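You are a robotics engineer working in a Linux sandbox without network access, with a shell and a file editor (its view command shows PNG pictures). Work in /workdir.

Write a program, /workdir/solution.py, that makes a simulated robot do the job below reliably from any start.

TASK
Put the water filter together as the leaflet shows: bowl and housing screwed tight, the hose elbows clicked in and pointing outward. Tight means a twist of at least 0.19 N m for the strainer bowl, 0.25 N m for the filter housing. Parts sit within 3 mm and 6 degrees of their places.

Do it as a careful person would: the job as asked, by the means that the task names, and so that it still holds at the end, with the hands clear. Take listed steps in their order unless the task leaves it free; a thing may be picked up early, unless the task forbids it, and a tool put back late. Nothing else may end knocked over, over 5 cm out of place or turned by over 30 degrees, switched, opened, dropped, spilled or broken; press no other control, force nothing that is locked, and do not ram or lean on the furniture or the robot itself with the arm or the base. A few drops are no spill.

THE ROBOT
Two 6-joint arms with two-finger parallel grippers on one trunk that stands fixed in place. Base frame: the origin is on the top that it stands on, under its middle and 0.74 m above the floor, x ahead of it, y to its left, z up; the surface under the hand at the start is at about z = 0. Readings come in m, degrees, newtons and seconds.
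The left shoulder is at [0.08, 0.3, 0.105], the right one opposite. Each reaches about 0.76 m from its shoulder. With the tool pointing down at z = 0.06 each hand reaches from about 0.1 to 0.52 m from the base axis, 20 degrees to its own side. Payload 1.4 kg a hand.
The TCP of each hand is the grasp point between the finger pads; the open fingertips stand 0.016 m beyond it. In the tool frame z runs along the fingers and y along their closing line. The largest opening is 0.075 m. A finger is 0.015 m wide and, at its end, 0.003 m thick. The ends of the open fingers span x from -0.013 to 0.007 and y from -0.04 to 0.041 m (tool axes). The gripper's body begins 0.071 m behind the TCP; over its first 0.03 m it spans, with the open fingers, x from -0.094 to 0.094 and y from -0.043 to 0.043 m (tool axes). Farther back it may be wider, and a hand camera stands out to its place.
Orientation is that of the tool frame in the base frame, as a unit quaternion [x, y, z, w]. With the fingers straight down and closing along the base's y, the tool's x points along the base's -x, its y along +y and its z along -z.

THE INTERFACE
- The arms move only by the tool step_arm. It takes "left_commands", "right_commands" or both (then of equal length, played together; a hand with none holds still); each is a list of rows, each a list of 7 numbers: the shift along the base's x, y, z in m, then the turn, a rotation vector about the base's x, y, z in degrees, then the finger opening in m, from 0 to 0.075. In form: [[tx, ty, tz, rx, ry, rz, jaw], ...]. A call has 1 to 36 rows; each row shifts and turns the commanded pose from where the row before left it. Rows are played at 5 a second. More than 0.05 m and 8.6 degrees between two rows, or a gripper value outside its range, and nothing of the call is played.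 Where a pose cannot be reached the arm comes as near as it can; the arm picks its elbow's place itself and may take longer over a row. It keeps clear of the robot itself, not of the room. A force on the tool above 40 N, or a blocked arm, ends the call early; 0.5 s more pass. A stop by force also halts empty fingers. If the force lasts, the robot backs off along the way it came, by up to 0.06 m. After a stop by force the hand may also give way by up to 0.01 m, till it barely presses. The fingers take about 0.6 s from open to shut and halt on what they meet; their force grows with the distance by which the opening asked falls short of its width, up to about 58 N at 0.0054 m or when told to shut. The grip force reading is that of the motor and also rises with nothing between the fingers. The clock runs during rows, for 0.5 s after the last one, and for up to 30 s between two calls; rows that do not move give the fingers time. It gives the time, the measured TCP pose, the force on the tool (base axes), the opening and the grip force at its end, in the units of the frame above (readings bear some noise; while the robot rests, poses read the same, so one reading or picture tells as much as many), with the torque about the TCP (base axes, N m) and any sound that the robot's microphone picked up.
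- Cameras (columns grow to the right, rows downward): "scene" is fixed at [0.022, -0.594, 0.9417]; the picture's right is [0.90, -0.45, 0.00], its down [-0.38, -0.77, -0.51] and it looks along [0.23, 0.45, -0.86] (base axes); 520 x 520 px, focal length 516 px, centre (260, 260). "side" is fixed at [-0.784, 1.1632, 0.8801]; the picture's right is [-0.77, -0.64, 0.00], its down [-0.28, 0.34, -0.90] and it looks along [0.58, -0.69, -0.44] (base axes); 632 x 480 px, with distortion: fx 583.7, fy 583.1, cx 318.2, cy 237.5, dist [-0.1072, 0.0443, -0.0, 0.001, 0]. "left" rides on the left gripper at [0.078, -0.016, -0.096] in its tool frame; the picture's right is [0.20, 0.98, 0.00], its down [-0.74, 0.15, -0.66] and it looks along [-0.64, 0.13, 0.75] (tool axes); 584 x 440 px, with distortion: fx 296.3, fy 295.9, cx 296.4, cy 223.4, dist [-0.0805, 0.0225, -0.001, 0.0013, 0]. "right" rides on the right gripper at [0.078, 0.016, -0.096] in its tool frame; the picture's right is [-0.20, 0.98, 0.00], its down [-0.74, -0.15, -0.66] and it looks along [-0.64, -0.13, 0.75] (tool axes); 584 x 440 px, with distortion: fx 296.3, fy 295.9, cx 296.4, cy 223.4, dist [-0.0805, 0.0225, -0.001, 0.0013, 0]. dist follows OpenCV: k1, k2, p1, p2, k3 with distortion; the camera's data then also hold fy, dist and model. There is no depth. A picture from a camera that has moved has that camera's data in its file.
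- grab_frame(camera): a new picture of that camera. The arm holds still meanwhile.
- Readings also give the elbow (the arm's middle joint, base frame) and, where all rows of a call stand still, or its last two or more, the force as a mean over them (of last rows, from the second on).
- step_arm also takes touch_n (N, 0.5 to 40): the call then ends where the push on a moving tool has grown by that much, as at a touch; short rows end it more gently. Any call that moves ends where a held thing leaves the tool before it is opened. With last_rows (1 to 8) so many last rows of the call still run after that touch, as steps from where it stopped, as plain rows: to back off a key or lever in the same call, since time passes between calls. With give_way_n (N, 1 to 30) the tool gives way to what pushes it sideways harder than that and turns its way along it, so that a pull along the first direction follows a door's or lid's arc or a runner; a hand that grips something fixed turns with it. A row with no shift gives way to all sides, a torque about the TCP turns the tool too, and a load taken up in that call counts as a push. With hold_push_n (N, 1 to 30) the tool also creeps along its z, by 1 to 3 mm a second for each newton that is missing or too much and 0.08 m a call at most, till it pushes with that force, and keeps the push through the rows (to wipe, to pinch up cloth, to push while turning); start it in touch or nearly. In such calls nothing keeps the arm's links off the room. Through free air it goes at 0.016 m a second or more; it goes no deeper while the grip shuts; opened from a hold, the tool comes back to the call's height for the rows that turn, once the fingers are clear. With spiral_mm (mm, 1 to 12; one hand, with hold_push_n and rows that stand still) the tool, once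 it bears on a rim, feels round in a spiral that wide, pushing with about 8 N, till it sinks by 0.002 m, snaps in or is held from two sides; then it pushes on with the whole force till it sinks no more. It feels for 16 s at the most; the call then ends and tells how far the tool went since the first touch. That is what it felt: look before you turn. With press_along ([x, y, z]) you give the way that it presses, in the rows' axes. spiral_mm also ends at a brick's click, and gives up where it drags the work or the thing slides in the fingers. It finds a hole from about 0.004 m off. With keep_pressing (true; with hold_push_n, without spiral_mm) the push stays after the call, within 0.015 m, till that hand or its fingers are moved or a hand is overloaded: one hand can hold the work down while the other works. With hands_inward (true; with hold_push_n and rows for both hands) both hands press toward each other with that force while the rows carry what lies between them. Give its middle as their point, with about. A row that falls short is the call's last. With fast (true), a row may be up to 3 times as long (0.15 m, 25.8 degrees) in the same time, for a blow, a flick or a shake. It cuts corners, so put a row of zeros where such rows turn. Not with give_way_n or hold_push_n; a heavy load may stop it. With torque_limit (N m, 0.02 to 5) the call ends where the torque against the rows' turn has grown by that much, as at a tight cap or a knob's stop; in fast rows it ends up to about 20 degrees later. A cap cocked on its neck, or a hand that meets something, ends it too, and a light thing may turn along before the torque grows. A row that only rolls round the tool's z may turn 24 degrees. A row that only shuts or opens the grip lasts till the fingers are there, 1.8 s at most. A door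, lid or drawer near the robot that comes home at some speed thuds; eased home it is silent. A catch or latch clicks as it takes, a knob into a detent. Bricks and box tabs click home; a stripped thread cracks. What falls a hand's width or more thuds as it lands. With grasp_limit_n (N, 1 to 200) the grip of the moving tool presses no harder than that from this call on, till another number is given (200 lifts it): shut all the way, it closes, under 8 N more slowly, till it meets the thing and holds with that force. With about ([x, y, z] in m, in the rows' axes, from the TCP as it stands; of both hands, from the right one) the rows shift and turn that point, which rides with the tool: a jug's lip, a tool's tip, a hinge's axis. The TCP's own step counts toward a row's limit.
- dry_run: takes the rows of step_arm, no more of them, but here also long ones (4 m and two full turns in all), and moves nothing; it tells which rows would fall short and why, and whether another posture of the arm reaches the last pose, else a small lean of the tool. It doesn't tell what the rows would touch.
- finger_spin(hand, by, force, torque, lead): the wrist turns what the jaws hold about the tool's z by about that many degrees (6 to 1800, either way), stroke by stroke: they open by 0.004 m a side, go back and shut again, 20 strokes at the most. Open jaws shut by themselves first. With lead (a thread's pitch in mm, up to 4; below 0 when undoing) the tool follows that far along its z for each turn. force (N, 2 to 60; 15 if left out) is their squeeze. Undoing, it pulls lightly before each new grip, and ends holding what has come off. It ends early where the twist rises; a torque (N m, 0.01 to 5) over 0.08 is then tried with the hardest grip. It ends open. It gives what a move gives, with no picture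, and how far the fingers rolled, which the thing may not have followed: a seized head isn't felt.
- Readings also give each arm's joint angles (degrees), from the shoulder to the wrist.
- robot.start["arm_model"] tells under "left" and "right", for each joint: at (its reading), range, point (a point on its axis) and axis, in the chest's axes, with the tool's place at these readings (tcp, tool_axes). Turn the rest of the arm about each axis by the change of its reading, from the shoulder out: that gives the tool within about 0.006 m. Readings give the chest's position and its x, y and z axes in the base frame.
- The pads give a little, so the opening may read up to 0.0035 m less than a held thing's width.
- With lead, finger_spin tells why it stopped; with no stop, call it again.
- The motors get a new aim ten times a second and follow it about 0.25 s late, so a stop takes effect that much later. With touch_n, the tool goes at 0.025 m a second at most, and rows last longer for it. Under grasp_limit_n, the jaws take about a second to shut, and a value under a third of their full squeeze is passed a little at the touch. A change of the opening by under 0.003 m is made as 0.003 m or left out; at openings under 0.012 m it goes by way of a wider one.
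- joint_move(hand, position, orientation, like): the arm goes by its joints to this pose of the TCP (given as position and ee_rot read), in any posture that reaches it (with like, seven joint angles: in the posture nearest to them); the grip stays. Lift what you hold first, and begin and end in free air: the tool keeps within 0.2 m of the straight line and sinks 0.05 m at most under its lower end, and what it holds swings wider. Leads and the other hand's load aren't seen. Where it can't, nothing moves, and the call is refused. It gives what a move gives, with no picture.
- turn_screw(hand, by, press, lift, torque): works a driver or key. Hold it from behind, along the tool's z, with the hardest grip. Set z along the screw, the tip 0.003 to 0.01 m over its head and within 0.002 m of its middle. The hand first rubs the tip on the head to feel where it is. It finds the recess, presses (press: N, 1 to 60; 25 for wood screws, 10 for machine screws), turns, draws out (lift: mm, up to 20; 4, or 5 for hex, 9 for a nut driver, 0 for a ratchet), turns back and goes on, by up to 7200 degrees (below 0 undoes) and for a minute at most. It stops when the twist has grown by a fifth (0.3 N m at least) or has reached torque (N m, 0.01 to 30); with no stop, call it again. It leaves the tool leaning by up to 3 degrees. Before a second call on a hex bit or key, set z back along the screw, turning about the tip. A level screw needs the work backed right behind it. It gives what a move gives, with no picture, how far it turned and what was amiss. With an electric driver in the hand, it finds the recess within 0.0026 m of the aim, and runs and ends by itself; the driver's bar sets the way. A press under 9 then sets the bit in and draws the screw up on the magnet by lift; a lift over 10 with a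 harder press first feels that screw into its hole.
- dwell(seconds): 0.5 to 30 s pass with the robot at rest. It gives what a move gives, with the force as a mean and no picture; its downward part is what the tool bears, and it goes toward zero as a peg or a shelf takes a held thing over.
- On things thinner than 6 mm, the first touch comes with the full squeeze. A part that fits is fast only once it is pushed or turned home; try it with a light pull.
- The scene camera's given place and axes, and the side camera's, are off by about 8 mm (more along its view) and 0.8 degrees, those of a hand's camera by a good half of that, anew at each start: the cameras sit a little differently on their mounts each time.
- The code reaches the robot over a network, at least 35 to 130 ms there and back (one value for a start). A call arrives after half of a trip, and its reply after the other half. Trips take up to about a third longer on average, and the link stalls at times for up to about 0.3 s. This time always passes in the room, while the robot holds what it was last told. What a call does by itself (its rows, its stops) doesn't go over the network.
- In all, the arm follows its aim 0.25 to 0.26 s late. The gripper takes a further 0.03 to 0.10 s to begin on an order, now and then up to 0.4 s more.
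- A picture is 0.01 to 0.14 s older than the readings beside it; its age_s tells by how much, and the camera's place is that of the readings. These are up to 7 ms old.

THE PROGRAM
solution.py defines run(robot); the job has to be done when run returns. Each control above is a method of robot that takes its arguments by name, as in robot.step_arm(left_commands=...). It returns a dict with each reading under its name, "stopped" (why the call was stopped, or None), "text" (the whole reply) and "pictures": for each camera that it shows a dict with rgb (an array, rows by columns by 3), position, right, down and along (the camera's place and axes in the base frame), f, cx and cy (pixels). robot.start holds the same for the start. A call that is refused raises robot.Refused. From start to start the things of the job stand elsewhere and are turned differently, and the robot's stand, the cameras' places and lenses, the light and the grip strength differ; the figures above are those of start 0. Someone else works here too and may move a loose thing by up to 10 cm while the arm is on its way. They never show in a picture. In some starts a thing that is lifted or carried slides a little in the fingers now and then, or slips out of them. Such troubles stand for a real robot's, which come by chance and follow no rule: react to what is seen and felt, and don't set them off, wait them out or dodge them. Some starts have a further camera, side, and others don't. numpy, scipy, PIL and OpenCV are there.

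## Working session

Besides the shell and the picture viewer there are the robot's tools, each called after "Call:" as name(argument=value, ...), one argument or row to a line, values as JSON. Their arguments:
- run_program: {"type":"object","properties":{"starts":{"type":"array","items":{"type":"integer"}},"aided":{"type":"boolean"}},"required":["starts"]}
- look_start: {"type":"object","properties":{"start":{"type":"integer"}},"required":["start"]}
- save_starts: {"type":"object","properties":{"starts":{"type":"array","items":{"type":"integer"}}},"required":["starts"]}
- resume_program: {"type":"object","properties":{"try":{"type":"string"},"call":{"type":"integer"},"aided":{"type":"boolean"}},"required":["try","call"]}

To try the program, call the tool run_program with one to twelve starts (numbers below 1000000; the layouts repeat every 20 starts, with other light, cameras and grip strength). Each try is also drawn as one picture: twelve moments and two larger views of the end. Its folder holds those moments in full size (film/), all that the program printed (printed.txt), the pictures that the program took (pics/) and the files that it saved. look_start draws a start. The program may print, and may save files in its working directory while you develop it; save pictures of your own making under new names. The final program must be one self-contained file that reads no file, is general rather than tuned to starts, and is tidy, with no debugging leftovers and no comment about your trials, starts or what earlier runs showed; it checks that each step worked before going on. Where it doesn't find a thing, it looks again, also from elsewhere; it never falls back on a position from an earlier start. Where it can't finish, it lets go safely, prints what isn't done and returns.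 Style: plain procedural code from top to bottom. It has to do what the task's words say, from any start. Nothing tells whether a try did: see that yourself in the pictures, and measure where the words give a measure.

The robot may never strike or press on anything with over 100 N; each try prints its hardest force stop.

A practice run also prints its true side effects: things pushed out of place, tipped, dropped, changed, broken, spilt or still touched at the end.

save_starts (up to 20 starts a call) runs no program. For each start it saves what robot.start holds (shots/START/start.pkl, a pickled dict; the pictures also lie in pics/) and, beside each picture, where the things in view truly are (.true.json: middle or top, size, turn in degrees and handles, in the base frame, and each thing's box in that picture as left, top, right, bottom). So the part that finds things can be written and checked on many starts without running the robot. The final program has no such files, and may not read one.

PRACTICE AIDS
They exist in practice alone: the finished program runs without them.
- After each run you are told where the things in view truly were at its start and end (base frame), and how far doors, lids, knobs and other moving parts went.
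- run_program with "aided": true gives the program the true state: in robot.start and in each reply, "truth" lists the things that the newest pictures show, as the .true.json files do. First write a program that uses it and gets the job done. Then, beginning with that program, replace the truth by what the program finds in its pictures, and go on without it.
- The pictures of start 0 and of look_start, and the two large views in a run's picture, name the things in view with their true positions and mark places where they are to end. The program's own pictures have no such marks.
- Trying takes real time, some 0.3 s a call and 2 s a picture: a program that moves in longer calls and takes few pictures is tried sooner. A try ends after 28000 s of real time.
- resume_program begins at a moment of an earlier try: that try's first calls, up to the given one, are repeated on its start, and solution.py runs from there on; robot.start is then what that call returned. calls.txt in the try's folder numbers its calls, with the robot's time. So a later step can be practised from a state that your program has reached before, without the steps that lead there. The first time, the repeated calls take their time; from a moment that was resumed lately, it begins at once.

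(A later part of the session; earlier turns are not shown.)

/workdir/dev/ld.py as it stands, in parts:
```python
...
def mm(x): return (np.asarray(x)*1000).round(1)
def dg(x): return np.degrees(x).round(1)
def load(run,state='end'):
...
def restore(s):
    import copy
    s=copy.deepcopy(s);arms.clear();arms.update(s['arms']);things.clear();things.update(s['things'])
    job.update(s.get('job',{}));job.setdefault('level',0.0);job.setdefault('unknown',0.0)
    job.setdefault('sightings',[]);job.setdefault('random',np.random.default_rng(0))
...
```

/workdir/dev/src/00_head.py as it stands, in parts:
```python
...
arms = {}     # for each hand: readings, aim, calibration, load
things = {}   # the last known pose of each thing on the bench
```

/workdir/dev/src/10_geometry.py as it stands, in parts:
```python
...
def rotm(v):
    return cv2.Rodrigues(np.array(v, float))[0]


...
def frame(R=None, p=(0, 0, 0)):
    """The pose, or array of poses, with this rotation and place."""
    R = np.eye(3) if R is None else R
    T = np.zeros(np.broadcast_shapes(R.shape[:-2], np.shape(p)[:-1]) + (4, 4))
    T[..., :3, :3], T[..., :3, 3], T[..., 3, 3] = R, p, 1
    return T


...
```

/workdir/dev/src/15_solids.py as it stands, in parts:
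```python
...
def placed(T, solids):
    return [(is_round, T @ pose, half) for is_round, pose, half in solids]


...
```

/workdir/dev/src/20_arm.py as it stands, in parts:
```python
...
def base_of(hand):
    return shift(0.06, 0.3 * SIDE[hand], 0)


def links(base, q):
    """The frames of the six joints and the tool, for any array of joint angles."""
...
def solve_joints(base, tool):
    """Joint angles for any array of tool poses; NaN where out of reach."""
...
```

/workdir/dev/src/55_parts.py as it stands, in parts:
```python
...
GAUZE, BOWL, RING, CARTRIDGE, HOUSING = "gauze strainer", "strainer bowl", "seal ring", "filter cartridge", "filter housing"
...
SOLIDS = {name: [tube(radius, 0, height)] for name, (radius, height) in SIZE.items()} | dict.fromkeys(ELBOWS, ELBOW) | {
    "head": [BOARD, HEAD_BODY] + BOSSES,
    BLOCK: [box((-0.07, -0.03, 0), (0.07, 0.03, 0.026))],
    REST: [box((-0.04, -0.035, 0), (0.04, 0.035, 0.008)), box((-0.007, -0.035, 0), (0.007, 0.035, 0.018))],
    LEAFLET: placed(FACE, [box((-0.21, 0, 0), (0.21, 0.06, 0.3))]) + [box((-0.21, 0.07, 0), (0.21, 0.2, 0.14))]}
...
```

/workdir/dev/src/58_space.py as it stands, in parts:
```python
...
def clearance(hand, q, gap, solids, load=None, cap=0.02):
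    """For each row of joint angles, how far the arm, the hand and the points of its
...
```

```bash
cd /workdir/dev; cat src/75_handle.py; cat build.py x/debug.py x/spies.py x/e9.py x/e10.py ld.py
```

```text
# ---------------------------------------------------------------- finding a part again

def points_on(name):
    return apply(things[name], skin(SOLIDS[name], extent_of(name) / 3))


def close_views(name, count=2):
    """Views of the place where a thing was last seen, from different sides."""
    views = []
    for _ in range(count):
        view = look_at(free_hands(), points_on(name), (0.13, 0.22), (42, 88), without=(name, RING if name == REST else None),
                       bonus=from_another_side(middle_of(name), views, 0.5))
        views += [view] if view is not None else []
    return views


def search_for(name):
    """Looks for a part all over the bench, first where it was last seen."""
    last = middle_of(name) if name in things else np.array([0.3, 0, 0])
    things.pop(name, None)
    for hand in free_hands():
        park(hand)
    job["unknown"], views, found = 0.1, [], False
    for _ in range(2):
        unseen = weights_about(last, 0.2)
        while not found and cover(unseen, views, 2):
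            share, pose, _ = find_in(name, views[-2:], views)
            found = is_sure(name, share + 0.08)
    job["unknown"] = 0.0
    require(found, f"the {name} was not found")
    things[name] = pose


def reversed_pose(name, pose):
    return pose @ shift(z=SIZE[name][1]) @ turned(Y, math.pi)


def bowl_vote(view):
    """Above zero if a view along the lying bowl agrees with its pose about which end is open. From
    the open end the rim shows as a band with less blue; from the other the opening is a pale disc."""
    camera, middle = camera_of(view), middle_of(BOWL)
    along = unit(camera[:3, 3] - middle) @ things[BOWL][:3, 2]
    near = frame(axes(-np.sign(along) * things[BOWL][:3, 2], camera[:3, 3] - middle), middle) @ shift(z=-MIDDLE[BOWL][2])

    def tint(points):
        uv = pixels(view, apply(inv(camera) @ near, np.array(points) * MM))
        free = ~lookup(view["mask"], uv, True)
        return np.median([lookup(plane, uv[free], 0) for plane in colours(view)], 1) if free.mean() > 0.5 else np.full(3, np.nan)

    blue = np.array([tint([[r * math.cos(a), r * math.sin(a), 0] for a in np.linspace(-1, 1, 23)])[2] for r in range(12, 30)])
    band = np.max([min(blue[k - 6:k].max(), blue[k:k + 7].max()) - blue[k] for k in range(6, 12)])
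    patch = [(k, y) for k in np.linspace(0, 1, 5) for y in range(-9, 10, 2)]
    _, red, blue = tint([[14 * k - 10, y, 58] for k, y in patch]) - tint([[-20, y, 42 + 7 * k] for k, y in patch])
    votes = np.clip([(band - 0.065) / 0.03, (blue - red + 0.19) / 0.05], -1.5, 1.5)
    return -np.sign(along) * np.nansum(votes) * (0.35 < abs(along) < 0.68)


def find_open_end(views):
    """Turns the lying bowl's pose the right way round. Adds the views that it takes."""
    def bonus(hand, q, eyes):
        return (from_another_side(middle_of(BOWL), views, 0.3)(hand, q, eyes)
                - 2 * abs(abs(unit(eyes - middle_of(BOWL)) @ things[BOWL][:3, 2]) - 0.53))

    for attempt in range(5):
        view = look_at(free_hands(), points_on(BOWL), (0.12, 0.2), (35, 70), bonus=bonus, without=(BOWL,))
        views += [view] if view is not None else []
        things[BOWL] = fit_thing(BOWL, things[BOWL], views, (5, 3, 2))[1]
        vote = sum(bowl_vote(view) for view in views)
        if attempt and abs(vote) > 3.5:
            break
    if vote < 0:
        things[BOWL] = reversed_pose(BOWL, things[BOWL])


def locate(name):
    """Finds where a loose part lies now. Returns the close views that show it there."""
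    for _ in range(4):
        if name in things:
            views = close_views(name)
            share, pose = fit_thing(name, things[name], views) if views else (0, None)
            if is_sure(name, share) and len(views) > 1 and is_plausible(name, pose, views):
                things[name] = pose
                return views
            share, pose, count = find_in(name, views, views)
            if is_sure(name, share + 0.08):
                things[name] = pose
                continue
        search_for(name)
    raise Unfinished(f"the {name} can't be made out")


# ---------------------------------------------------------------- taking and leaving a part

def still_holds(hand):
    arm = arms[hand]
    return arm["load"] is not None and -0.007 < arm["gap"] - arm["grasp"]["width"] < 0.004


def let_go(hand, opening=None):
    """Opens the hand; its load stays where it is."""
    arm = arms[hand]
    solids_of()
    arm["load"] = None
    set_jaw(hand, arm["grasp"]["opening"] if opening is None else opening)


def back_off(hand):
    glide(hand, tool_now(hand) @ shift(z=-BACK_OFF), step=0.01)


def centred(in_hand, grasp):
    """A part's pose in the hand after the closing fingers have squared and centred it."""
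    axis, contact = in_hand[:3, 2], apply(in_hand, grasp["pose"][:3, 3])
    squared = axes(axis * [1, 0, 1], in_hand[:3, 0])
    return frame(squared, contact * [1, 0, 1] - squared @ grasp["pose"][:3, 3])


def close_on(hand, name, grasp, force):
    arm = arms[hand]
    set_jaw(hand, 0.0, grasp_limit_n=force)
    play(hand, [arm["aim"]])
    arm.update(load=name, grasp=grasp, **{"in hand": centred(inv(tool_now(hand)) @ things[name], grasp)})
    return still_holds(hand)


def come_to(hand, tool, opening):
    """Brings the open hand in front of where it is to grasp."""
    park(OTHER[hand])
    before = tool @ shift(z=-BACK_OFF)
    arms[hand]["jaw"] = opening
    return go(hand, joints_for(hand, before)) and settle(hand, before, tolerance=1.5 * MM) < 0.005


def reach_in(hand, tool):
    reply = glide(hand, tool, step=0.008, touch_n=10)
    return (not reply["cut"] or norm(tool_now(hand)[:3, 3] - tool[:3, 3]) < 0.004) and settle(hand, tool, tolerance=0.7 * MM) < 0.004


def pick(name, plan, views):
    """Takes the part up as planned. Tells whether it is in the hand."""
    hand, grasp = plan["hand"], plan["grasp"]
    if not come_to(hand, plan["here"] @ grasp["pose"], grasp["opening"]):
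        return False
    view = snap(hand)
    share, _ = fit_thing(name, plan["here"], [view], (6, 4, 2), view)
    _, pose = fit_thing(name, plan["here"], views + [view], (6, 4, 3, 2), view)
    if not is_sure(name, share + 0.2) or norm(apply(pose, MIDDLE[name]) - middle_of(name)) > 0.008:
        return False
    things[name] = pose
    tool = pose @ grasp["pose"]
    below = lowest_of(name, pose).clip(-0.005, 0.002) + MM - apply(tool, hand_corners(hand, grasp["opening"]))[:, 2].min()
    if reach_in(hand, shift(z=max(below, 0)) @ tool) and close_on(hand, name, grasp, GRIP_FORCE[name]):
        glide(hand, shift(z=0.04) @ tool_now(hand), step=0.01)
        if still_holds(hand):
            return True
    set_jaw(hand, grasp["opening"])
    arms[hand]["load"] = None
    back_off(hand)
    return False


def camera_by_head(view):
    """A view's camera pose, made more exact by the head's edges in the picture."""
    camera = camera_of(view)
    pose, _, share, count = fit_pose(things["head"], spread(0.8 * MM, 0.15 * DEG, inv(camera) @ things["head"]), head_outline,
                                     [(view, camera, screens_in(view, ("head",)), 0)], (4, 2, 2))
    return (things["head"] @ inv(pose) @ camera, 0.2) if share > 0.6 and count > 30 else (camera, 1.0)


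def measure_load(hand, views):
    """Finds how the part sits in the hand. Tells whether the views show it there."""
    arm = arms[hand]
    name, tool, sights = arm["load"], tool_now(hand), []
    for view in views:
        camera, slack = camera_by_head(view)
        sights.append((view, camera, screens_in(view, (name,)), slack))
    best = (0, None)
    for slide, swing, reaches in ((2 * MM, 2 * DEG, (5, 3, 2, 2)), (8 * MM, 12 * DEG, (16, 12, 8, 5, 3, 2))):
        prior = spread((slide, 0.8 * MM, slide), (DEG, swing, 6 * DEG if name in ELBOWS else DEG), arm["in hand"])
        best = max(best, fit_part(name, tool @ arm["in hand"], prior, sights, reaches), key=lambda fit: fit[0])
        if is_sure(name, best[0]):
            break
    if is_sure(name, best[0] + 0.2):
        arm["in hand"] = inv(tool) @ best[1]
    return is_sure(name, best[0] + 0.2)


def tool_for(hand, pose):
    """The tool's pose that brings its load to this pose."""
    return pose @ inv(arms[hand]["in hand"])


def watch(hand, height):
    """Sets the other hand's camera to see the lower end of this hand's load, and what is below it."""
    name, eye = arms[hand]["load"], (tool_now(hand) @ mount_of(hand))[:3, 3]
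    solids_of()
    foot = things[name][:3, 3]
    points = np.vstack([circle(0, 0, z, extent_of(name) / 3, LIGHT, 8)[:, :3] for z in (-0.01, 0.005, height)]) + foot

    def across(hand, q, eyes):
        return 0.5 * abs(np.cross(unit((eyes - foot) * [1, 1, 0]), unit((eye - foot) * [1, 1, 0]))[:, 2])

    return look_at([OTHER[hand]], points, (0.13, 0.24), (12, 50), bonus=across, without=(name, "head", GAUZE, CARTRIDGE))


def line_up(hand, pose):
    """Brings the held part to this pose, checked by both cameras. Tells whether it is there."""
    arm, watched = arms[hand], False
    for attempt in range(5):
        if attempt:
            glide(hand, tool_for(hand, pose), step=0.008)
        settle(hand, tool_for(hand, pose), arm["in hand"][:3, 3])
        side = snap(OTHER[hand]) if watched else watch(hand, 0.03)
        watched = side is not None
        if not still_holds(hand) or not measure_load(hand, [snap(hand)] + [side] * watched):
            return False
        off = difference(pose, tool_now(hand) @ arm["in hand"])
        if norm(off[:2]) < 0.7 * MM and norm(off[3:5]) < 1.2 * DEG:
            return True
    return norm(off[:2]) < 1.5 * MM and norm(off[3:5]) < 3 * DEG


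def carry(hand, pose):
    """Carries the load to this pose by a clear way."""
    return go(hand, joints_for(hand, tool_for(hand, pose))) and still_holds(hand)


def lower(hand, pose, force=4):
    """Lowers the load toward this pose till it touches. Returns how far above the pose it is."""
    glide(hand, tool_for(hand, pose), step=0.004, touch_n=force)
    return (tool_now(hand) @ arms[hand]["in hand"])[2, 3] - pose[2, 3]


def put_down(hand, pose):
    """Sets the load down on the bench at this pose."""
    arm = arms[hand]
    if carry(hand, shift(z=0.025) @ pose):
        settle(hand, tool_for(hand, shift(z=0.025) @ pose), tolerance=MM)
        lower(hand, shift(z=-0.006) @ pose, 3)
    let_go(hand)
    back_off(hand)


def fetch(name, target, rise):
    """Gets a part into a hand that can take it to the target. Returns the hand, and the
    target as that hand can reach it."""
    known_end = False
    for _ in range(8):
        before = things.get(name)
        views = locate(name)
        known_end = known_end and angle(before[:3, 2], things[name][:3, 2]) < 30 * DEG
        if name == BOWL and abs(things[name][2, 2]) < 0.5 and not known_end:
            find_open_end(views)
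        plan = plan_for(name, target, rise)
        known_end = pick(name, plan, views)
        if known_end and plan["relay"]:
            put_down(plan["hand"], plan["there"])
        elif known_end:
            return plan["hand"], plan["there"]
    raise Unfinished(f"the {name} could not be picked up")


import glob,sys,pickle,base64,zlib
def lib(upto='89'): return ''.join(open(f).read() for f in sorted(glob.glob('/workdir/dev/src/*.py')) if f.split('/')[-1][:2]<=upto)
if __name__=='__main__':
    if len(sys.argv)>1:
        s=lib()+open('/workdir/dev/x/debug.py').read()+open('/workdir/dev/x/spies.py').read()+open('/workdir/dev/x/'+sys.argv[1]+'.py').read()
        if len(sys.argv)>2:
            run=glob.glob(f'/workdir/runs/{sys.argv[2]}*')[0];m=[m for m in pickle.load(open(run+'/dbg.pkl','rb'))['marks'] if m[0]==sys.argv[3]][-1]
            s+='\nRESUME='+repr(base64.b85encode(zlib.compress(pickle.dumps(m))))+'\n';print('resume',run.split('/')[-1],'call',m[1])
    else: s=lib('99').rstrip()+'\n'
    compile(s,'solution.py','exec');open('/workdir/solution.py','w').write(s)
import pickle,time,copy,traceback,sys,base64,zlib
np.set_printoptions(precision=4,suppress=True,linewidth=170)
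DBG={'views':[],'calls':[],'truth':{},'marks':[],'base':0}
def _state(): return copy.deepcopy(dict(arms={h:{k:v for k,v in a.items() if k not in('lens',)} for h,a in arms.items()},things=things,job={k:v for k,v in job.items() if k not in('robot','sightings')}))
def _truth(r):
    t=r.get('truth')
    if t: DBG['truth']=t
_snap=snap
def snap(hand):
    v=_snap(hand)
    d={k:x for k,x in v.items() if k not in('rgb','mask','border')};d['state']=_state();d['truth']=DBG['truth'];d['call']=len(DBG['calls'])
    v['n']=len(DBG['views']);DBG['views'].append(d);return v
class Spy:
    def __init__(s,robot): s._r=robot;s.start=robot.start;s.Refused=robot.Refused;_truth(robot.start)
    def __getattr__(s,name):
        def f(**kw):
            r=getattr(s._r,name)(**kw);_truth(r)
            DBG['calls'].append((name,kw,{k:v for k,v in r.items() if k not in('pictures','truth')}))
            extra=[l for l in r['text'].split('\n') if 'out of reach' in l or 'sound' in l.lower()]
            if name!='dry_run' and (r['stopped'] or extra): print('   [',DBG['base']+len(DBG['calls']),'stop:',str(r['stopped'])[:90],str(extra)[:200] if extra else '',']')
            return r
        return f
def mark(label):
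    DBG['marks'].append((label,DBG['base']+len(DBG['calls']),_state(),{h:{k:v for k,v in a['lens'].items() if k!='border'} for h,a in arms.items()}));print('== mark',label,'call',DBG['marks'][-1][1],'view',len(DBG['views']))
def begin(robot):
    if 'RESUME' not in globals(): set_up(Spy(robot));return None
    label,n,s,lens=pickle.loads(zlib.decompress(base64.b85decode(RESUME)))
    DBG['base']=n;arms.update(s['arms']);things.update(s['things']);job.update(s['job'],robot=Spy(robot),sightings=[])
    b=np.ones((440,584),bool);b[4:-4,4:-4]=False
    for h in arms: arms[h]['lens']=dict(lens[h],border=b)
    return label
def dump():
    DBG['end']=_state();DBG['sightings']=job.get('sightings')
    pickle.dump(DBG,open('dbg.pkl','wb'))
def mm(x): return (np.asarray(x)*1000).round(1)
def dg(x): return np.degrees(x).round(1)
def tell(p):
    g=p['grasp'];return f"{p['hand']} merit {p['merit']:.2f} lean {np.degrees(angle(g['pose'][:3,2],-UP))*np.sign(g['pose'][2,0]):.0f} w{g['width']*1000:.0f}"+(f" RELAY to {p['there'][:3,3].round(2)} z{p['there'][:3,2].round(1)}" if p['relay'] else '')
def spy_on(name,show):
    f=globals()[name]
    def g(*a,**k):
        n=len(DBG['calls']);r=f(*a,**k);s=show(r,len(DBG['calls'])-n,*a,**k)
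        if s: print(' ',name,s)
        return r
    globals()[name]=g
def guarded(body):
    def run(robot):
        try: body(robot)
        except Exception: traceback.print_exc(file=sys.stdout)
        finally: dump()
    return run
spy_on('find_in',lambda r,n,name,*a:f'{name} {r[0]:.2f}/{r[2]}' if not is_sure(name,r[0]-0.08) else '')
spy_on('settle',lambda r,n,*a,**k:f'{r*1000:.1f}mm {n} calls' if r>0.002 else '')
spy_on('plan_for',lambda r,n,name,*a:name+' '+tell(r))
spy_on('pick',lambda r,n,*a:'' if r else 'FAILED')
spy_on('go',lambda r,n,*a:'' if r else f'FAILED after {n}')
spy_on('find_open_end',lambda r,n,views:str([(v['n'],round(float(bowl_vote(v)),1)) for v in views]))
spy_on('close_on',lambda r,n,hand,*a:f"{r} gap {mm(arms[hand]['gap'])} force {DBG['calls'][-1][2][hand+'_grasp_force']}")
def held(r,n,hand,views):
    a=arms[hand];d=difference(inv(a['grasp']['pose']),a['in hand']);return f"{r} views {[v['n'] for v in views]} vs nominal {mm(d[:3])} {dg(d[3:])}"
spy_on('measure_load',held)
def inhead(T): return apply(inv(things['head']),T[:3,3])
def body(robot):
    at=begin(robot)
    name=BOWL;things[name]=things['head']@shift(-0.048,0,0.05);job['level']=0
    hand,grasp,poses=plan_strokes(name);arm=arms[hand];print(hand,len(poses),dg(angle(grasp['pose'][:3,2],-UP)))
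    print(come_to(hand,poses[0]@grasp['pose'],grasp['opening']),reach_in(hand,poses[0]@grasp['pose']))
    def state(r):
        P=tool_now(hand)@inv(grasp['pose']);d=difference(poses[0],P)
        print('  pos',mm(inhead(P)-[-0.048,0,0]),'rot',dg(d[3:]),'F',arm['force'],'T',arm['torque'],'gap',mm(arm['gap']),'lead',mm(tool_at(hand,arm['aim'])[:3,3]-tool_now(hand)[:3,3]))
    for k in range(9):
        set_jaw(hand,0.0,grasp_limit_n=20);r=play(hand,[arm['aim']]);state(r)
        down=np.array([shift(z=-0.002-0.001*i/len(poses))@P for i,P in enumerate(poses)])
        r=turn_along(hand,grasp,down,torque_limit=0.35);state(r)
        if k==0 or r['cut']: print(r['text'][:1200])
        cut=r['cut']
        set_jaw(hand,grasp['opening'])
        P=tool_now(hand)@inv(grasp['pose']);i=np.argmin([norm(difference(Q,P)[3:]) for Q in poses])
        turn_along(hand,grasp,poses[i::-1]);settle(hand,poses[0]@grasp['pose'])
        if k%2==0 or cut: snap(hand)
        mark(f'stroke {k}')
        if cut: break
    back_off(hand);snap(hand)
run=guarded(body)
def body(robot):
    at=begin(robot);h='left';mend_aim(h);back_off(h);things[BOWL]=things['head']@shift(-0.048,0,0.042)
    name=RING;seat=things['head']@shift(0.045,0,0.042)
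    hand,there=fetch(name,seat,0.034);snap(hand);mark('ring held')
    hover=shift(z=0.021)@there
    print('carry',carry(hand,shift(z=0.034)@there));glide(hand,tool_for(hand,hover));print('line',line_up(hand,hover));mark('ring over')
    print('lower',mm(lower(hand,there,3)),arms[hand]['force'],arms[hand]['gap']);snap(OTHER[hand]);snap(hand)
    let_go(hand);snap(OTHER[hand]);back_off(hand);snap(OTHER[hand]);snap(hand);mark('ring on')
    name=CARTRIDGE;seat=things['head']@shift(0.045,0,0.058)
    hand,there=fetch(name,seat,0.022);mark('cartridge held')
    hover=shift(z=0.018)@there
    print('carry',carry(hand,hover),'line',line_up(hand,hover));mark('cartridge over')
    print('lower',mm(lower(hand,shift(z=-0.003)@there)),arms[hand]['force']);snap(OTHER[hand])
    let_go(hand);back_off(hand);snap(OTHER[hand]);mark('cartridge on')
run=guarded(body)
import sys,glob,pickle,os,json
sys.path.insert(0,'/workdir/dev')
import build
exec(build.lib())
np.set_printoptions(precision=4,suppress=True,linewidth=170)
def mm(x): return (np.asarray(x)*1000).round(1)
def dg(x): return np.degrees(x).round(1)
def load(run,state='end'):
    run=glob.glob(f'/workdir/runs/{run}*')[0] if not run.startswith('/') else run
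    D=pickle.load(open(run+'/dbg.pkl','rb'))
    fs=sorted([f for f in glob.glob(run+'/pics/*.png') if not os.path.basename(f).startswith('000_')],key=lambda f:int(os.path.basename(f).split('_')[0]))
    V=D['views'];fs=fs[len(fs)-len(V):];assert len(fs)==len(V),(len(fs),len(V))
    restore(D['end'])
    for i,(f,v) in enumerate(zip(fs,V)):
        v['file']=f;v['n']=i;v['rgb']=cv2.imread(f)[:,:,::-1].copy()
        b=np.ones(v['rgb'].shape[:2],bool);b[4:-4,4:-4]=False;v['border']=b
        v['mask']=hand_mask(v)
    return D,V
def restore(s):
    import copy
    s=copy.deepcopy(s);arms.clear();arms.update(s['arms']);things.clear();things.update(s['things'])
    job.update(s.get('job',{}));job.setdefault('level',0.0);job.setdefault('unknown',0.0)
    job.setdefault('sightings',[]);job.setdefault('random',np.random.default_rng(0))
def sheet(ims,cols,out='/tmp/a.png',scale=1.0):
    ims=[cv2.resize(i,None,fx=scale,fy=scale,interpolation=cv2.INTER_AREA if scale<1 else cv2.INTER_CUBIC) if scale!=1 else i for i in ims]
    h=max(i.shape[0] for i in ims);w=max(i.shape[1] for i in ims);cols=min(cols,len(ims))
    W=np.zeros((h*((len(ims)+cols-1)//cols),w*cols,3),np.uint8)
    for j,i in enumerate(ims): W[(j//cols)*h:(j//cols)*h+i.shape[0],(j%cols)*w:(j%cols)*w+i.shape[1]]=i
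    cv2.imwrite(out,W[...,::-1])
def draw_fit(view,seen,outline,zoom=2,screens=(),size=None,masked=True,rot=True):
    rows=outline(inv(seen)[:3,3]);P=apply(seen,rows[:,:3]);uv=pixels(view,P)
    keep=(P[:,2]>0.03)&~lookup(view['mask'] if masked else view['border'],uv,True)&~hidden(P,np.zeros(3),screens,MM)
    off,_,_,good,_=match_edges(view,seen,outline,2,screens);uv=uv[keep]
    im=cv2.resize(view['rgb'],None,fx=zoom,fy=zoom,interpolation=cv2.INTER_CUBIC)
    for p,o,g in zip(uv,off,good):
        cv2.circle(im,tuple(np.rint((p+.5)*zoom-.5).astype(int)),1,(0,255,255) if g and abs(o)<0.9 else (255,0,255) if g else (255,255,0),-1)
    if size and len(uv):
        c=(uv.max(0)+uv.min(0))/2*zoom;w,h=size;im=cv2.getRectSubPix(im,(w,h),tuple(map(float,np.rint(c)+.5)))
    return im[::-1,::-1] if rot else im
def draw_pts(im,view,P,col=(255,0,255),zoom=1,cam=None):
    Yc=apply(inv(camera_of(view) if cam is None else cam),P);uv=pixels(view,Yc)[(Yc[:,2]>0.02)&(norm(Yc[:,:2])<1.45*Yc[:,2])]
    for p in uv: cv2.circle(im,tuple(np.rint((p+.5)*zoom-.5).astype(int)),0 if zoom==1 else 1,col,-1)
```

```bash
cd /workdir; ls; ls runs; ls runs/013_start0 runs/013_start0/pics; cat runs/013_start0/printed.txt; cat runs/013_start0/calls.txt | tail -80
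```

```text
dev
pics
runs
shots
solution.py
start0
002_start0
003_start9
004_start0
005_start0
005_start20
006_start0
007_start0
007_start12
007_start2
007_start3
007_start8
008_start0
009_start1
009_start3
010_start0
010_start1
011_start0
012_start0
013_start0
runs/013_start0:
calls.txt
dbg.pkl
film
film.png
pics
printed.txt
solution.py

runs/013_start0/pics:
351_left.json
351_left.png
354_right.json
354_right.png
356_right.json
356_right.png
359_right.json
359_right.png
371_right.json
371_right.png
373_right.json
373_right.png
377_right.json
377_right.png
388_right.json
388_right.png
390_right.json
390_right.png
393_right.json
393_right.png
403_right.json
403_right.png
405_right.json
405_right.png
409_right.json
409_right.png
422_right.json
422_right.png
424_right.json
424_right.png
427_right.json
427_right.png
440_right.json
440_right.png
442_right.json
442_right.png
445_right.json
445_right.png
456_right.json
456_right.png
459_right.json
459_right.png
461_right.json
461_right.png
475_right.json
475_right.png
477_right.json
477_right.png
480_right.json
480_right.png
  plan_for seal ring right merit 0.49 lean -0 w57
  close_on False gap 30.6 force 3.2
  pick FAILED
  plan_for seal ring right merit 0.49 lean -0 w57
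  close_on False gap 32.3 force 2.4
  pick FAILED
  plan_for seal ring right merit 0.49 lean -0 w57
  close_on False gap 31.5 force 2.7
  pick FAILED
  plan_for seal ring right merit 0.49 lean -0 w57
  close_on False gap 31.5 force 2.7
  pick FAILED
  plan_for seal ring right merit 0.49 lean -0 w57
  close_on False gap 31.4 force 2.8
  pick FAILED
  plan_for seal ring right merit 0.49 lean -0 w57
  close_on False gap 30.1 force 2.9
  pick FAILED
  plan_for seal ring right merit 0.49 lean -0 w57
  close_on False gap 30.1 force 3.5
  pick FAILED
  plan_for seal ring right merit 0.49 lean -0 w57
  close_on False gap 31.5 force 2.4
  pick FAILED
Traceback (most recent call last):
  File "solution.py", line 1871, in run
    try: body(robot)
         ~~~~^^^^^^^
  File "solution.py", line 1889, in body
    hand,there=fetch(name,seat,0.034);snap(hand);mark('ring held')
               ~~~~~^^^^^^^^^^^^^^^^^
  File "solution.py", line 1785, in fetch
    raise Unfinished(f"the {name} could not be picked up")
<run_path>.Unfinished: the seal ring could not be picked up
358 795.7 s step_arm
359 796.7 s step_arm
360 796.8 s grab_frame
361 799.6 s step_arm
362 800.5 s step_arm
363 801.5 s step_arm
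364 802.4 s step_arm
365 803.4 s step_arm
366 804.4 s step_arm
367 805.3 s step_arm
368 809.3 s step_arm
369 810.5 s step_arm
370 812.2 s step_arm
371 814.2 s step_arm
372 816.5 s step_arm
373 816.5 s grab_frame
374 822.9 s step_arm
375 822.9 s grab_frame
376 828.6 s step_arm
377 829.6 s step_arm
378 829.6 s grab_frame
379 832.4 s step_arm
380 833.4 s step_arm
381 834.3 s step_arm
382 835.3 s step_arm
383 836.3 s step_arm
384 837.2 s step_arm
385 841.2 s step_arm
386 842.4 s step_arm
387 843.9 s step_arm
388 845.9 s step_arm
389 849.9 s step_arm
390 849.9 s grab_frame
391 855.3 s step_arm
392 855.3 s grab_frame
393 858.5 s step_arm
394 859.5 s step_arm
395 859.6 s grab_frame
396 862.4 s step_arm
397 863.4 s step_arm
398 864.4 s step_arm
399 865.3 s step_arm
400 866.3 s step_arm
401 870.7 s step_arm
402 871.8 s step_arm
403 873.4 s step_arm
404 875.4 s step_arm
405 878.7 s step_arm
406 878.7 s grab_frame
407 886.9 s step_arm
408 886.9 s grab_frame
409 893.8 s step_arm
410 893.9 s grab_frame
411 896.7 s step_arm
412 897.6 s step_arm
413 898.6 s step_arm
414 899.6 s step_arm
415 900.5 s step_arm
416 901.5 s step_arm
417 902.5 s step_arm
418 903.4 s step_arm
419 907.4 s step_arm
420 908.5 s step_arm
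421 910.3 s step_arm
422 912.3 s step_arm
423 916.0 s step_arm
424 916.0 s grab_frame
425 921.3 s step_arm
426 921.4 s grab_frame
427 928.0 s step_arm
428 929.0 s step_arm
429 929.1 s grab_frame
430 931.9 s step_arm
431 932.9 s step_arm
432 933.8 s step_arm
433 934.8 s step_arm
434 938.9 s step_arm
435 940.1 s step_arm
436 941.7 s step_arm
437 943.6 s step_arm
```

View /workdir/start0/pics/000_scene.png

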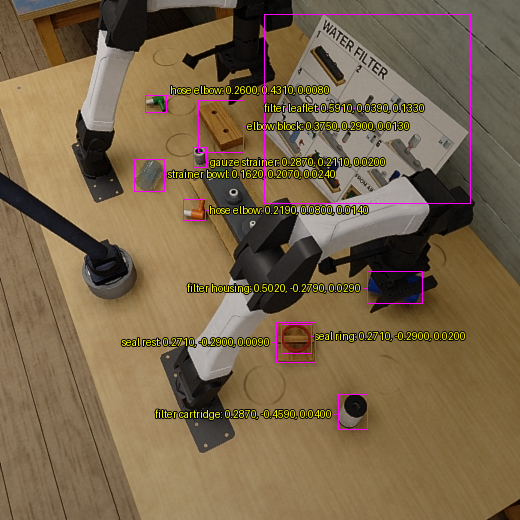

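```bash
cd /workdir; cat dev/t21.py; cat dev/gfit.py
```

```text
exec(open('/workdir/dev/gfit.py').read())
def show_held(run,name,ns,cols=4,size=400,out='/tmp/a.png',zoom=2):
    D,V=load(run);ims=[]
    for n in ns:
        v=V[n];restore(v['state']);later=V[min(n+2,len(V)-1)]['state']
        h=[h for h in arms if arms[h]['load']]
        pose=tool_now(h[0])@later['arms'][h[0]]['in hand'] if h else things[name]
        im=draw_fit(v,inv(camera_of(v))@pose,outline_of(name),zoom,screens=placed(inv(camera_of(v)),screens_in(v,(name,REST))),size=(size,size)).copy()
        cv2.putText(im,str(n),(5,25),0,0.8,(255,255,255),2);ims.append(im)
    sheet(ims,cols,out)
if __name__=='__main__': show_held(sys.argv[1],eval(sys.argv[2]),eval(sys.argv[3]))
exec(open('/workdir/dev/ld.py').read())
def geo_fit(sets,model,g,free,prior,reaches=(8,5,3,2,2)):
    """sets: list of [pose, views]; model(g)->outline"""
    for it in range(4):
        for S in sets:
            S[0],_,sh,n=fit_pose(S[0],prior,model(g),[(v,v['C'],(),0.5) for v in S[1]],reaches if it==0 else (3,2));S[2:]=[sh,n]
        A=[];b=[]
        for pose,vs,*_ in sets:
            Js=[];rs=[];Gs=[]
            for v in vs:
                seen=inv(v['C'])@pose;eye=inv(seen)[:3,3];rows=model(g)(eye)
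                P=apply(seen,rows[:,:3]);keep=(P[:,2]>0.03)&~lookup(v['mask'],pixels(v,P),True)
                off,sl,_,good,_=match_edges(v,seen,model(g),3 if it<2 else 2)
                if not len(off): continue
                G=[]
                for k in free:
                    r2=model(dict(g,**{k:g[k]+1e-8}))(eye)
                    G.append((sl[:,:3]*(r2[keep,:3]-rows[keep,:3])).sum(1)/1e-8 if len(r2)==len(rows) else np.zeros(len(off)))
                w=good/np.sqrt(1+(off/0.8)**2);Js.append(sl*w[:,None]);rs.append(off*w);Gs.append(np.array(G).T*w[:,None])
            J,r,G=np.vstack(Js),np.concatenate(rs),np.vstack(Gs);K=np.linalg.inv(J.T@J+prior)
            A.append(G.T@G-G.T@J@K@J.T@G);b.append(G.T@r-G.T@J@K@J.T@r)
        d=np.linalg.solve(sum(A)+np.eye(len(free))*1e6,sum(b))
        for k,x in zip(free,d): g[k]+=x
    print({k:round(float(g[k])*1000,2) for k in free},[(round(S[2],2),S[3]) for S in sets])
    return g
def seen_in(V,p,maxd=0.3):
    L=[]
    for v in V:
        v['C']=camera_of(v);P=apply(inv(v['C']),p)
        if P[2]>0.05 and norm(P)<maxd and not lookup(v['mask'],pixels(v,P)[None],True)[0]: L.append((norm(P),v))
    return [v for d,v in sorted(L,key=lambda x:x[0])]
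def truth_of(st,name): return [t for t in {(t['name'],tuple(t['centre'])):t for f in glob.glob(f'/workdir/shots/{st%20}/pics/*.true.json') for t in json.load(open(f))['things']}.values() if t['name']==name]
TN={GAUZE:GAUZE,BOWL:BOWL,RING:RING,CARTRIDGE:CARTRIDGE,HOUSING:HOUSING,ELBOWS[0]:'hose elbow',ELBOWS[1]:'hose elbow',BLOCK:BLOCK,REST:REST,LEAFLET:'filter leaflet'}
def off_truth(st,name,pose):
    c=apply(pose,{LEAFLET:[0,.096,.133],REST:[0,0,.009],**dict.fromkeys(ELBOWS,[.0135,0,.0235])}.get(name,MIDDLE[name]))
    return min((c-t['centre'] for t in truth_of(st,TN[name])),key=norm,default=np.zeros(3))
```

```bash
cd /workdir/dev; cat > t22.py <<'E'
from ld import *
D,V=load('013')
for v in V: print(v['n'],v['call'],v['hand'],mm(v['gap']),dg(v['q']))
restore(V[10]['state'])
calls=D['calls']
for i,(name,kw,r) in enumerate(calls):
    if V[9]['call']-1<=i<=V[12]['call']:
        print(i,name,{k:(len(x) if isinstance(x,list) else x) for k,x in kw.items()},r['right_position'],r['right_force'],r['right_finger_gap'],r['stopped'])
E
python3 t22.py
```

```text
0 3 right 0.0 [-30.7 -18.6  49.9 -39.2  11.9 -55.2]
1 5 right 0.0 [ 0.2 29.   4.3 -9.  15.4 72.6]
2 8 right 73.4 [  3.5  -2.6  27.7 -25.   -1.1  -0.4]
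3 19 right 39.5 [  5.8  12.6  20.1 -23.2  15.1  25.3]
4 21 right 0.0 [  4.5   9.4  14.4 -14.5  14.8 108.5]
5 25 right 72.8 [  3.2  -2.3  27.7 -25.1  -1.   -0.3]
6 35 right 39.7 [  7.5   8.2  20.5 -27.    1.9  20.3]
7 37 right 0.0 [ 14.9  10.1  22.5 -15.2  10.5 110.7]
8 40 right 73.3 [  3.2  -2.7  27.9 -25.4  -0.8  -0.3]
9 50 right 33.8 [-16.1  12.8  25.2 -23.9   3.2  -4.4]
10 52 right 0.0 [ -24.9    5.9   29.4  -15.6    0.7 -100. ]
11 55 right 73.3 [  3.3  -2.8  27.8 -25.3  -0.4  -0. ]
12 68 right 46.6 [  4.2  -3.8  30.7 -35.9  -4.3  15.4]
13 70 right 0.0 [-12.3   9.1  20.2 -13.5  -9.4 -94.5]
14 73 right 73.0 [  3.3  -2.6  27.8 -25.7  -0.2   0.2]
15 85 right 18.7 [ 19.8  13.1  21.5 -19.1   3.7  44.9]
16 87 right 0.0 [  7.9  31.2   1.2  -8.8 -16.3 -41.1]
17 90 right 73.0 [  2.8  -2.   27.1 -25.   -0.    0.1]
18 101 right 30.7 [ -1.9  -7.6  34.9 -32.3 -17.2 -23.8]
19 103 right 0.0 [ 26.1  14.   19.6 -15.   -3.  113.2]
20 105 right 73.0 [  3.6  -1.9  27.2 -25.2  -0.8  -0.4]
21 119 right 25.3 [-13.7   5.4  28.2 -19.2  -7.5 -34.9]
22 121 right 0.0 [ -22.2   -2.2   36.5  -26.     4.7 -108.4]
23 124 right 73.0 [  3.5  -2.7  27.9 -25.3  -0.1  -0.4]Traceback (most recent call last):
  File "/workdir/dev/t22.py", line 8, in <module>
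    print(i,name,{k:(len(x) if isinstance(x,list) else x) for k,x in kw.items()},r['right_position'],r['right_force'],r['right_finger_gap'],r['stopped'])
                                                                                 ~^^^^^^^^^^^^^^^^^^
KeyError: 'right_position'
```

```bash
cd /workdir/dev; cat > t22.py <<'E'
from ld import *
D,V=load('013')
for v in V[:-1]:
    restore(v['state'])
    sol=placed(things[CARTRIDGE],SOLIDS[CARTRIDGE])
    print(v['n'],mm(v['gap']),[mm(clearance('right',v['q'][None],g,sol,cap=0.1)) for g in (0,0.04,0.073)])
restore(V[10]['state'])
calls=D['calls']
i=V[10]['call']
for k in range(i,i+2):
    name,kw,r=calls[k]
    T=links(base_of('right'),arms['right']['aim'])[-1]
    if name=='step_arm':
        for row in kw['right_commands']:
            T=frame(rotm(np.radians(row[3:6]))@T[:3,:3],T[:3,3]+row[:3]);q=solve_joints(base_of('right'),T)
            print(mm(T[:3,3]),[mm(clearance('right',q[None],g,sol,cap=0.1)) for g in (0,0.04,0.073)],row[6])
        break
E
python3 t22.py
```

```text
0 0.0 [array([16.9]), array([17.4]), array([17.3])]
1 0.0 [array([42.9]), array([42.9]), array([42.9])]
2 73.4 [array([57.3]), array([57.3]), array([57.3])]
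3 39.5 [array([75.8]), array([75.8]), array([75.8])]
4 0.0 [array([85.3]), array([85.3]), array([85.3])]
5 72.8 [array([57.3]), array([57.3]), array([57.3])]
6 39.7 [array([80.8]), array([80.8]), array([80.8])]
7 0.0 [array([97.2]), array([97.2]), array([97.2])]
8 73.3 [array([57.5]), array([57.5]), array([57.5])]
9 33.8 [array([31.]), array([30.4]), array([13.9])]
10 0.0 [array([18.1]), array([3.2]), array([-5.])]
11 73.3 [array([57.7]), array([57.7]), array([57.7])]
12 46.6 [array([67.6]), array([67.6]), array([67.6])]
13 0.0 [array([42.9]), array([43.1]), array([43.4])]
14 73.0 [array([58.4]), array([58.4]), array([58.4])]
15 18.7 [array([96.2]), array([96.2]), array([96.2])]
16 0.0 [array([100.]), array([100.]), array([100.])]
17 73.0 [array([59.1]), array([59.1]), array([59.1])]
18 30.7 [array([57.7]), array([57.7]), array([57.3])]
19 0.0 [array([100.]), array([100.]), array([100.])]
20 73.0 [array([59.5]), array([59.5]), array([59.5])]
21 25.3 [array([23.6]), array([22.2]), array([21.4])]
22 0.0 [array([21.2]), array([11.1]), array([-1.6])]
[ 269.4 -345.    48.2] [array([19.7]), array([2.3]), array([-3.5])] 0.07300000000000001
[ 272.6 -342.3   51.6] [array([16.8]), array([5.5]), array([0.4])] 0.07300000000000001
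[ 276.2 -339.    55.7] [array([16.5]), array([9.8]), array([5.1])] 0.07300000000000001
[ 280.2 -335.2   60.6] [array([20.3]), array([15.]), array([15.6])] 0.07300000000000001
[ 284.3 -330.9   66. ] [array([27.]), array([26.5]), array([25.8])] 0.07300000000000001
[ 288.3 -326.4   71.8] [array([37.8]), array([37.7]), array([40.4])] 0.07300000000000001
[ 292.3 -321.9   77.9] [array([48.4]), array([51.1]), array([57.3])] 0.07300000000000001
[ 295.9 -317.3   84.1] [array([57.7]), array([57.5]), array([59.7])] 0.07300000000000001
[ 299.3 -313.    90.2] [array([65.2]), array([64.7]), array([64.4])] 0.07300000000000001
[ 302.3 -309.    96. ] [array([74.2]), array([70.3]), array([69.7])] 0.07300000000000001
[ 304.9 -305.4  101.3] [array([83.9]), array([77.1]), array([74.2])] 0.07300000000000001
[ 307.1 -302.4  106. ] [array([93.2]), array([84.4]), array([79.5])] 0.07300000000000001
[ 309.  -299.8  109.9] [array([100.]), array([91.2]), array([84.9])] 0.07300000000000001
[ 310.4 -297.9  113. ] [array([100.]), array([96.9]), array([89.6])] 0.07300000000000001
[ 307.6 -296.7  110.9] [array([100.]), array([97.1]), array([89.1])] 0.07300000000000001
[ 304.  -295.2  108.1] [array([100.]), array([97.8]), array([88.8])] 0.07300000000000001
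[ 299.7 -293.7  104.8] [array([100.]), array([99.2]), array([89.1])] 0.07300000000000001
[ 294.9 -292.3  101. ] [array([100.]), array([100.]), array([90.4])] 0.07300000000000001
[ 290.1 -291.2   97.1] [array([100.]), array([100.]), array([92.1])] 0.07300000000000001
[ 285.4 -290.5   93.1] [array([92.7]), array([92.7]), array([92.7])] 0.07300000000000001
[ 281.2 -290.1   89.3] [array([80.9]), array([80.9]), array([80.9])] 0.07300000000000001
[ 277.7 -289.9   85.9] [array([71.3]), array([71.3]), array([71.3])] 0.07300000000000001
[ 274.9 -289.9   82.9] [array([64.5]), array([64.5]), array([64.5])] 0.07300000000000001
[ 272.8 -290.    80.5] [array([60.1]), array([60.1]), array([60.1])] 0.07300000000000001
[ 271.4 -290.1   78.7] [array([57.6]), array([57.6]), array([57.6])] 0.07300000000000001
[ 271.4 -290.1   78.7] [array([57.6]), array([57.6]), array([57.6])] 0.07300000000000001
[ 271.4 -290.1   78.7] [array([57.6]), array([57.6]), array([57.6])] 0.07300000000000001
[ 271.4 -290.1   78.7] [array([57.6]), array([57.6]), array([57.6])] 0.07300000000000001
```

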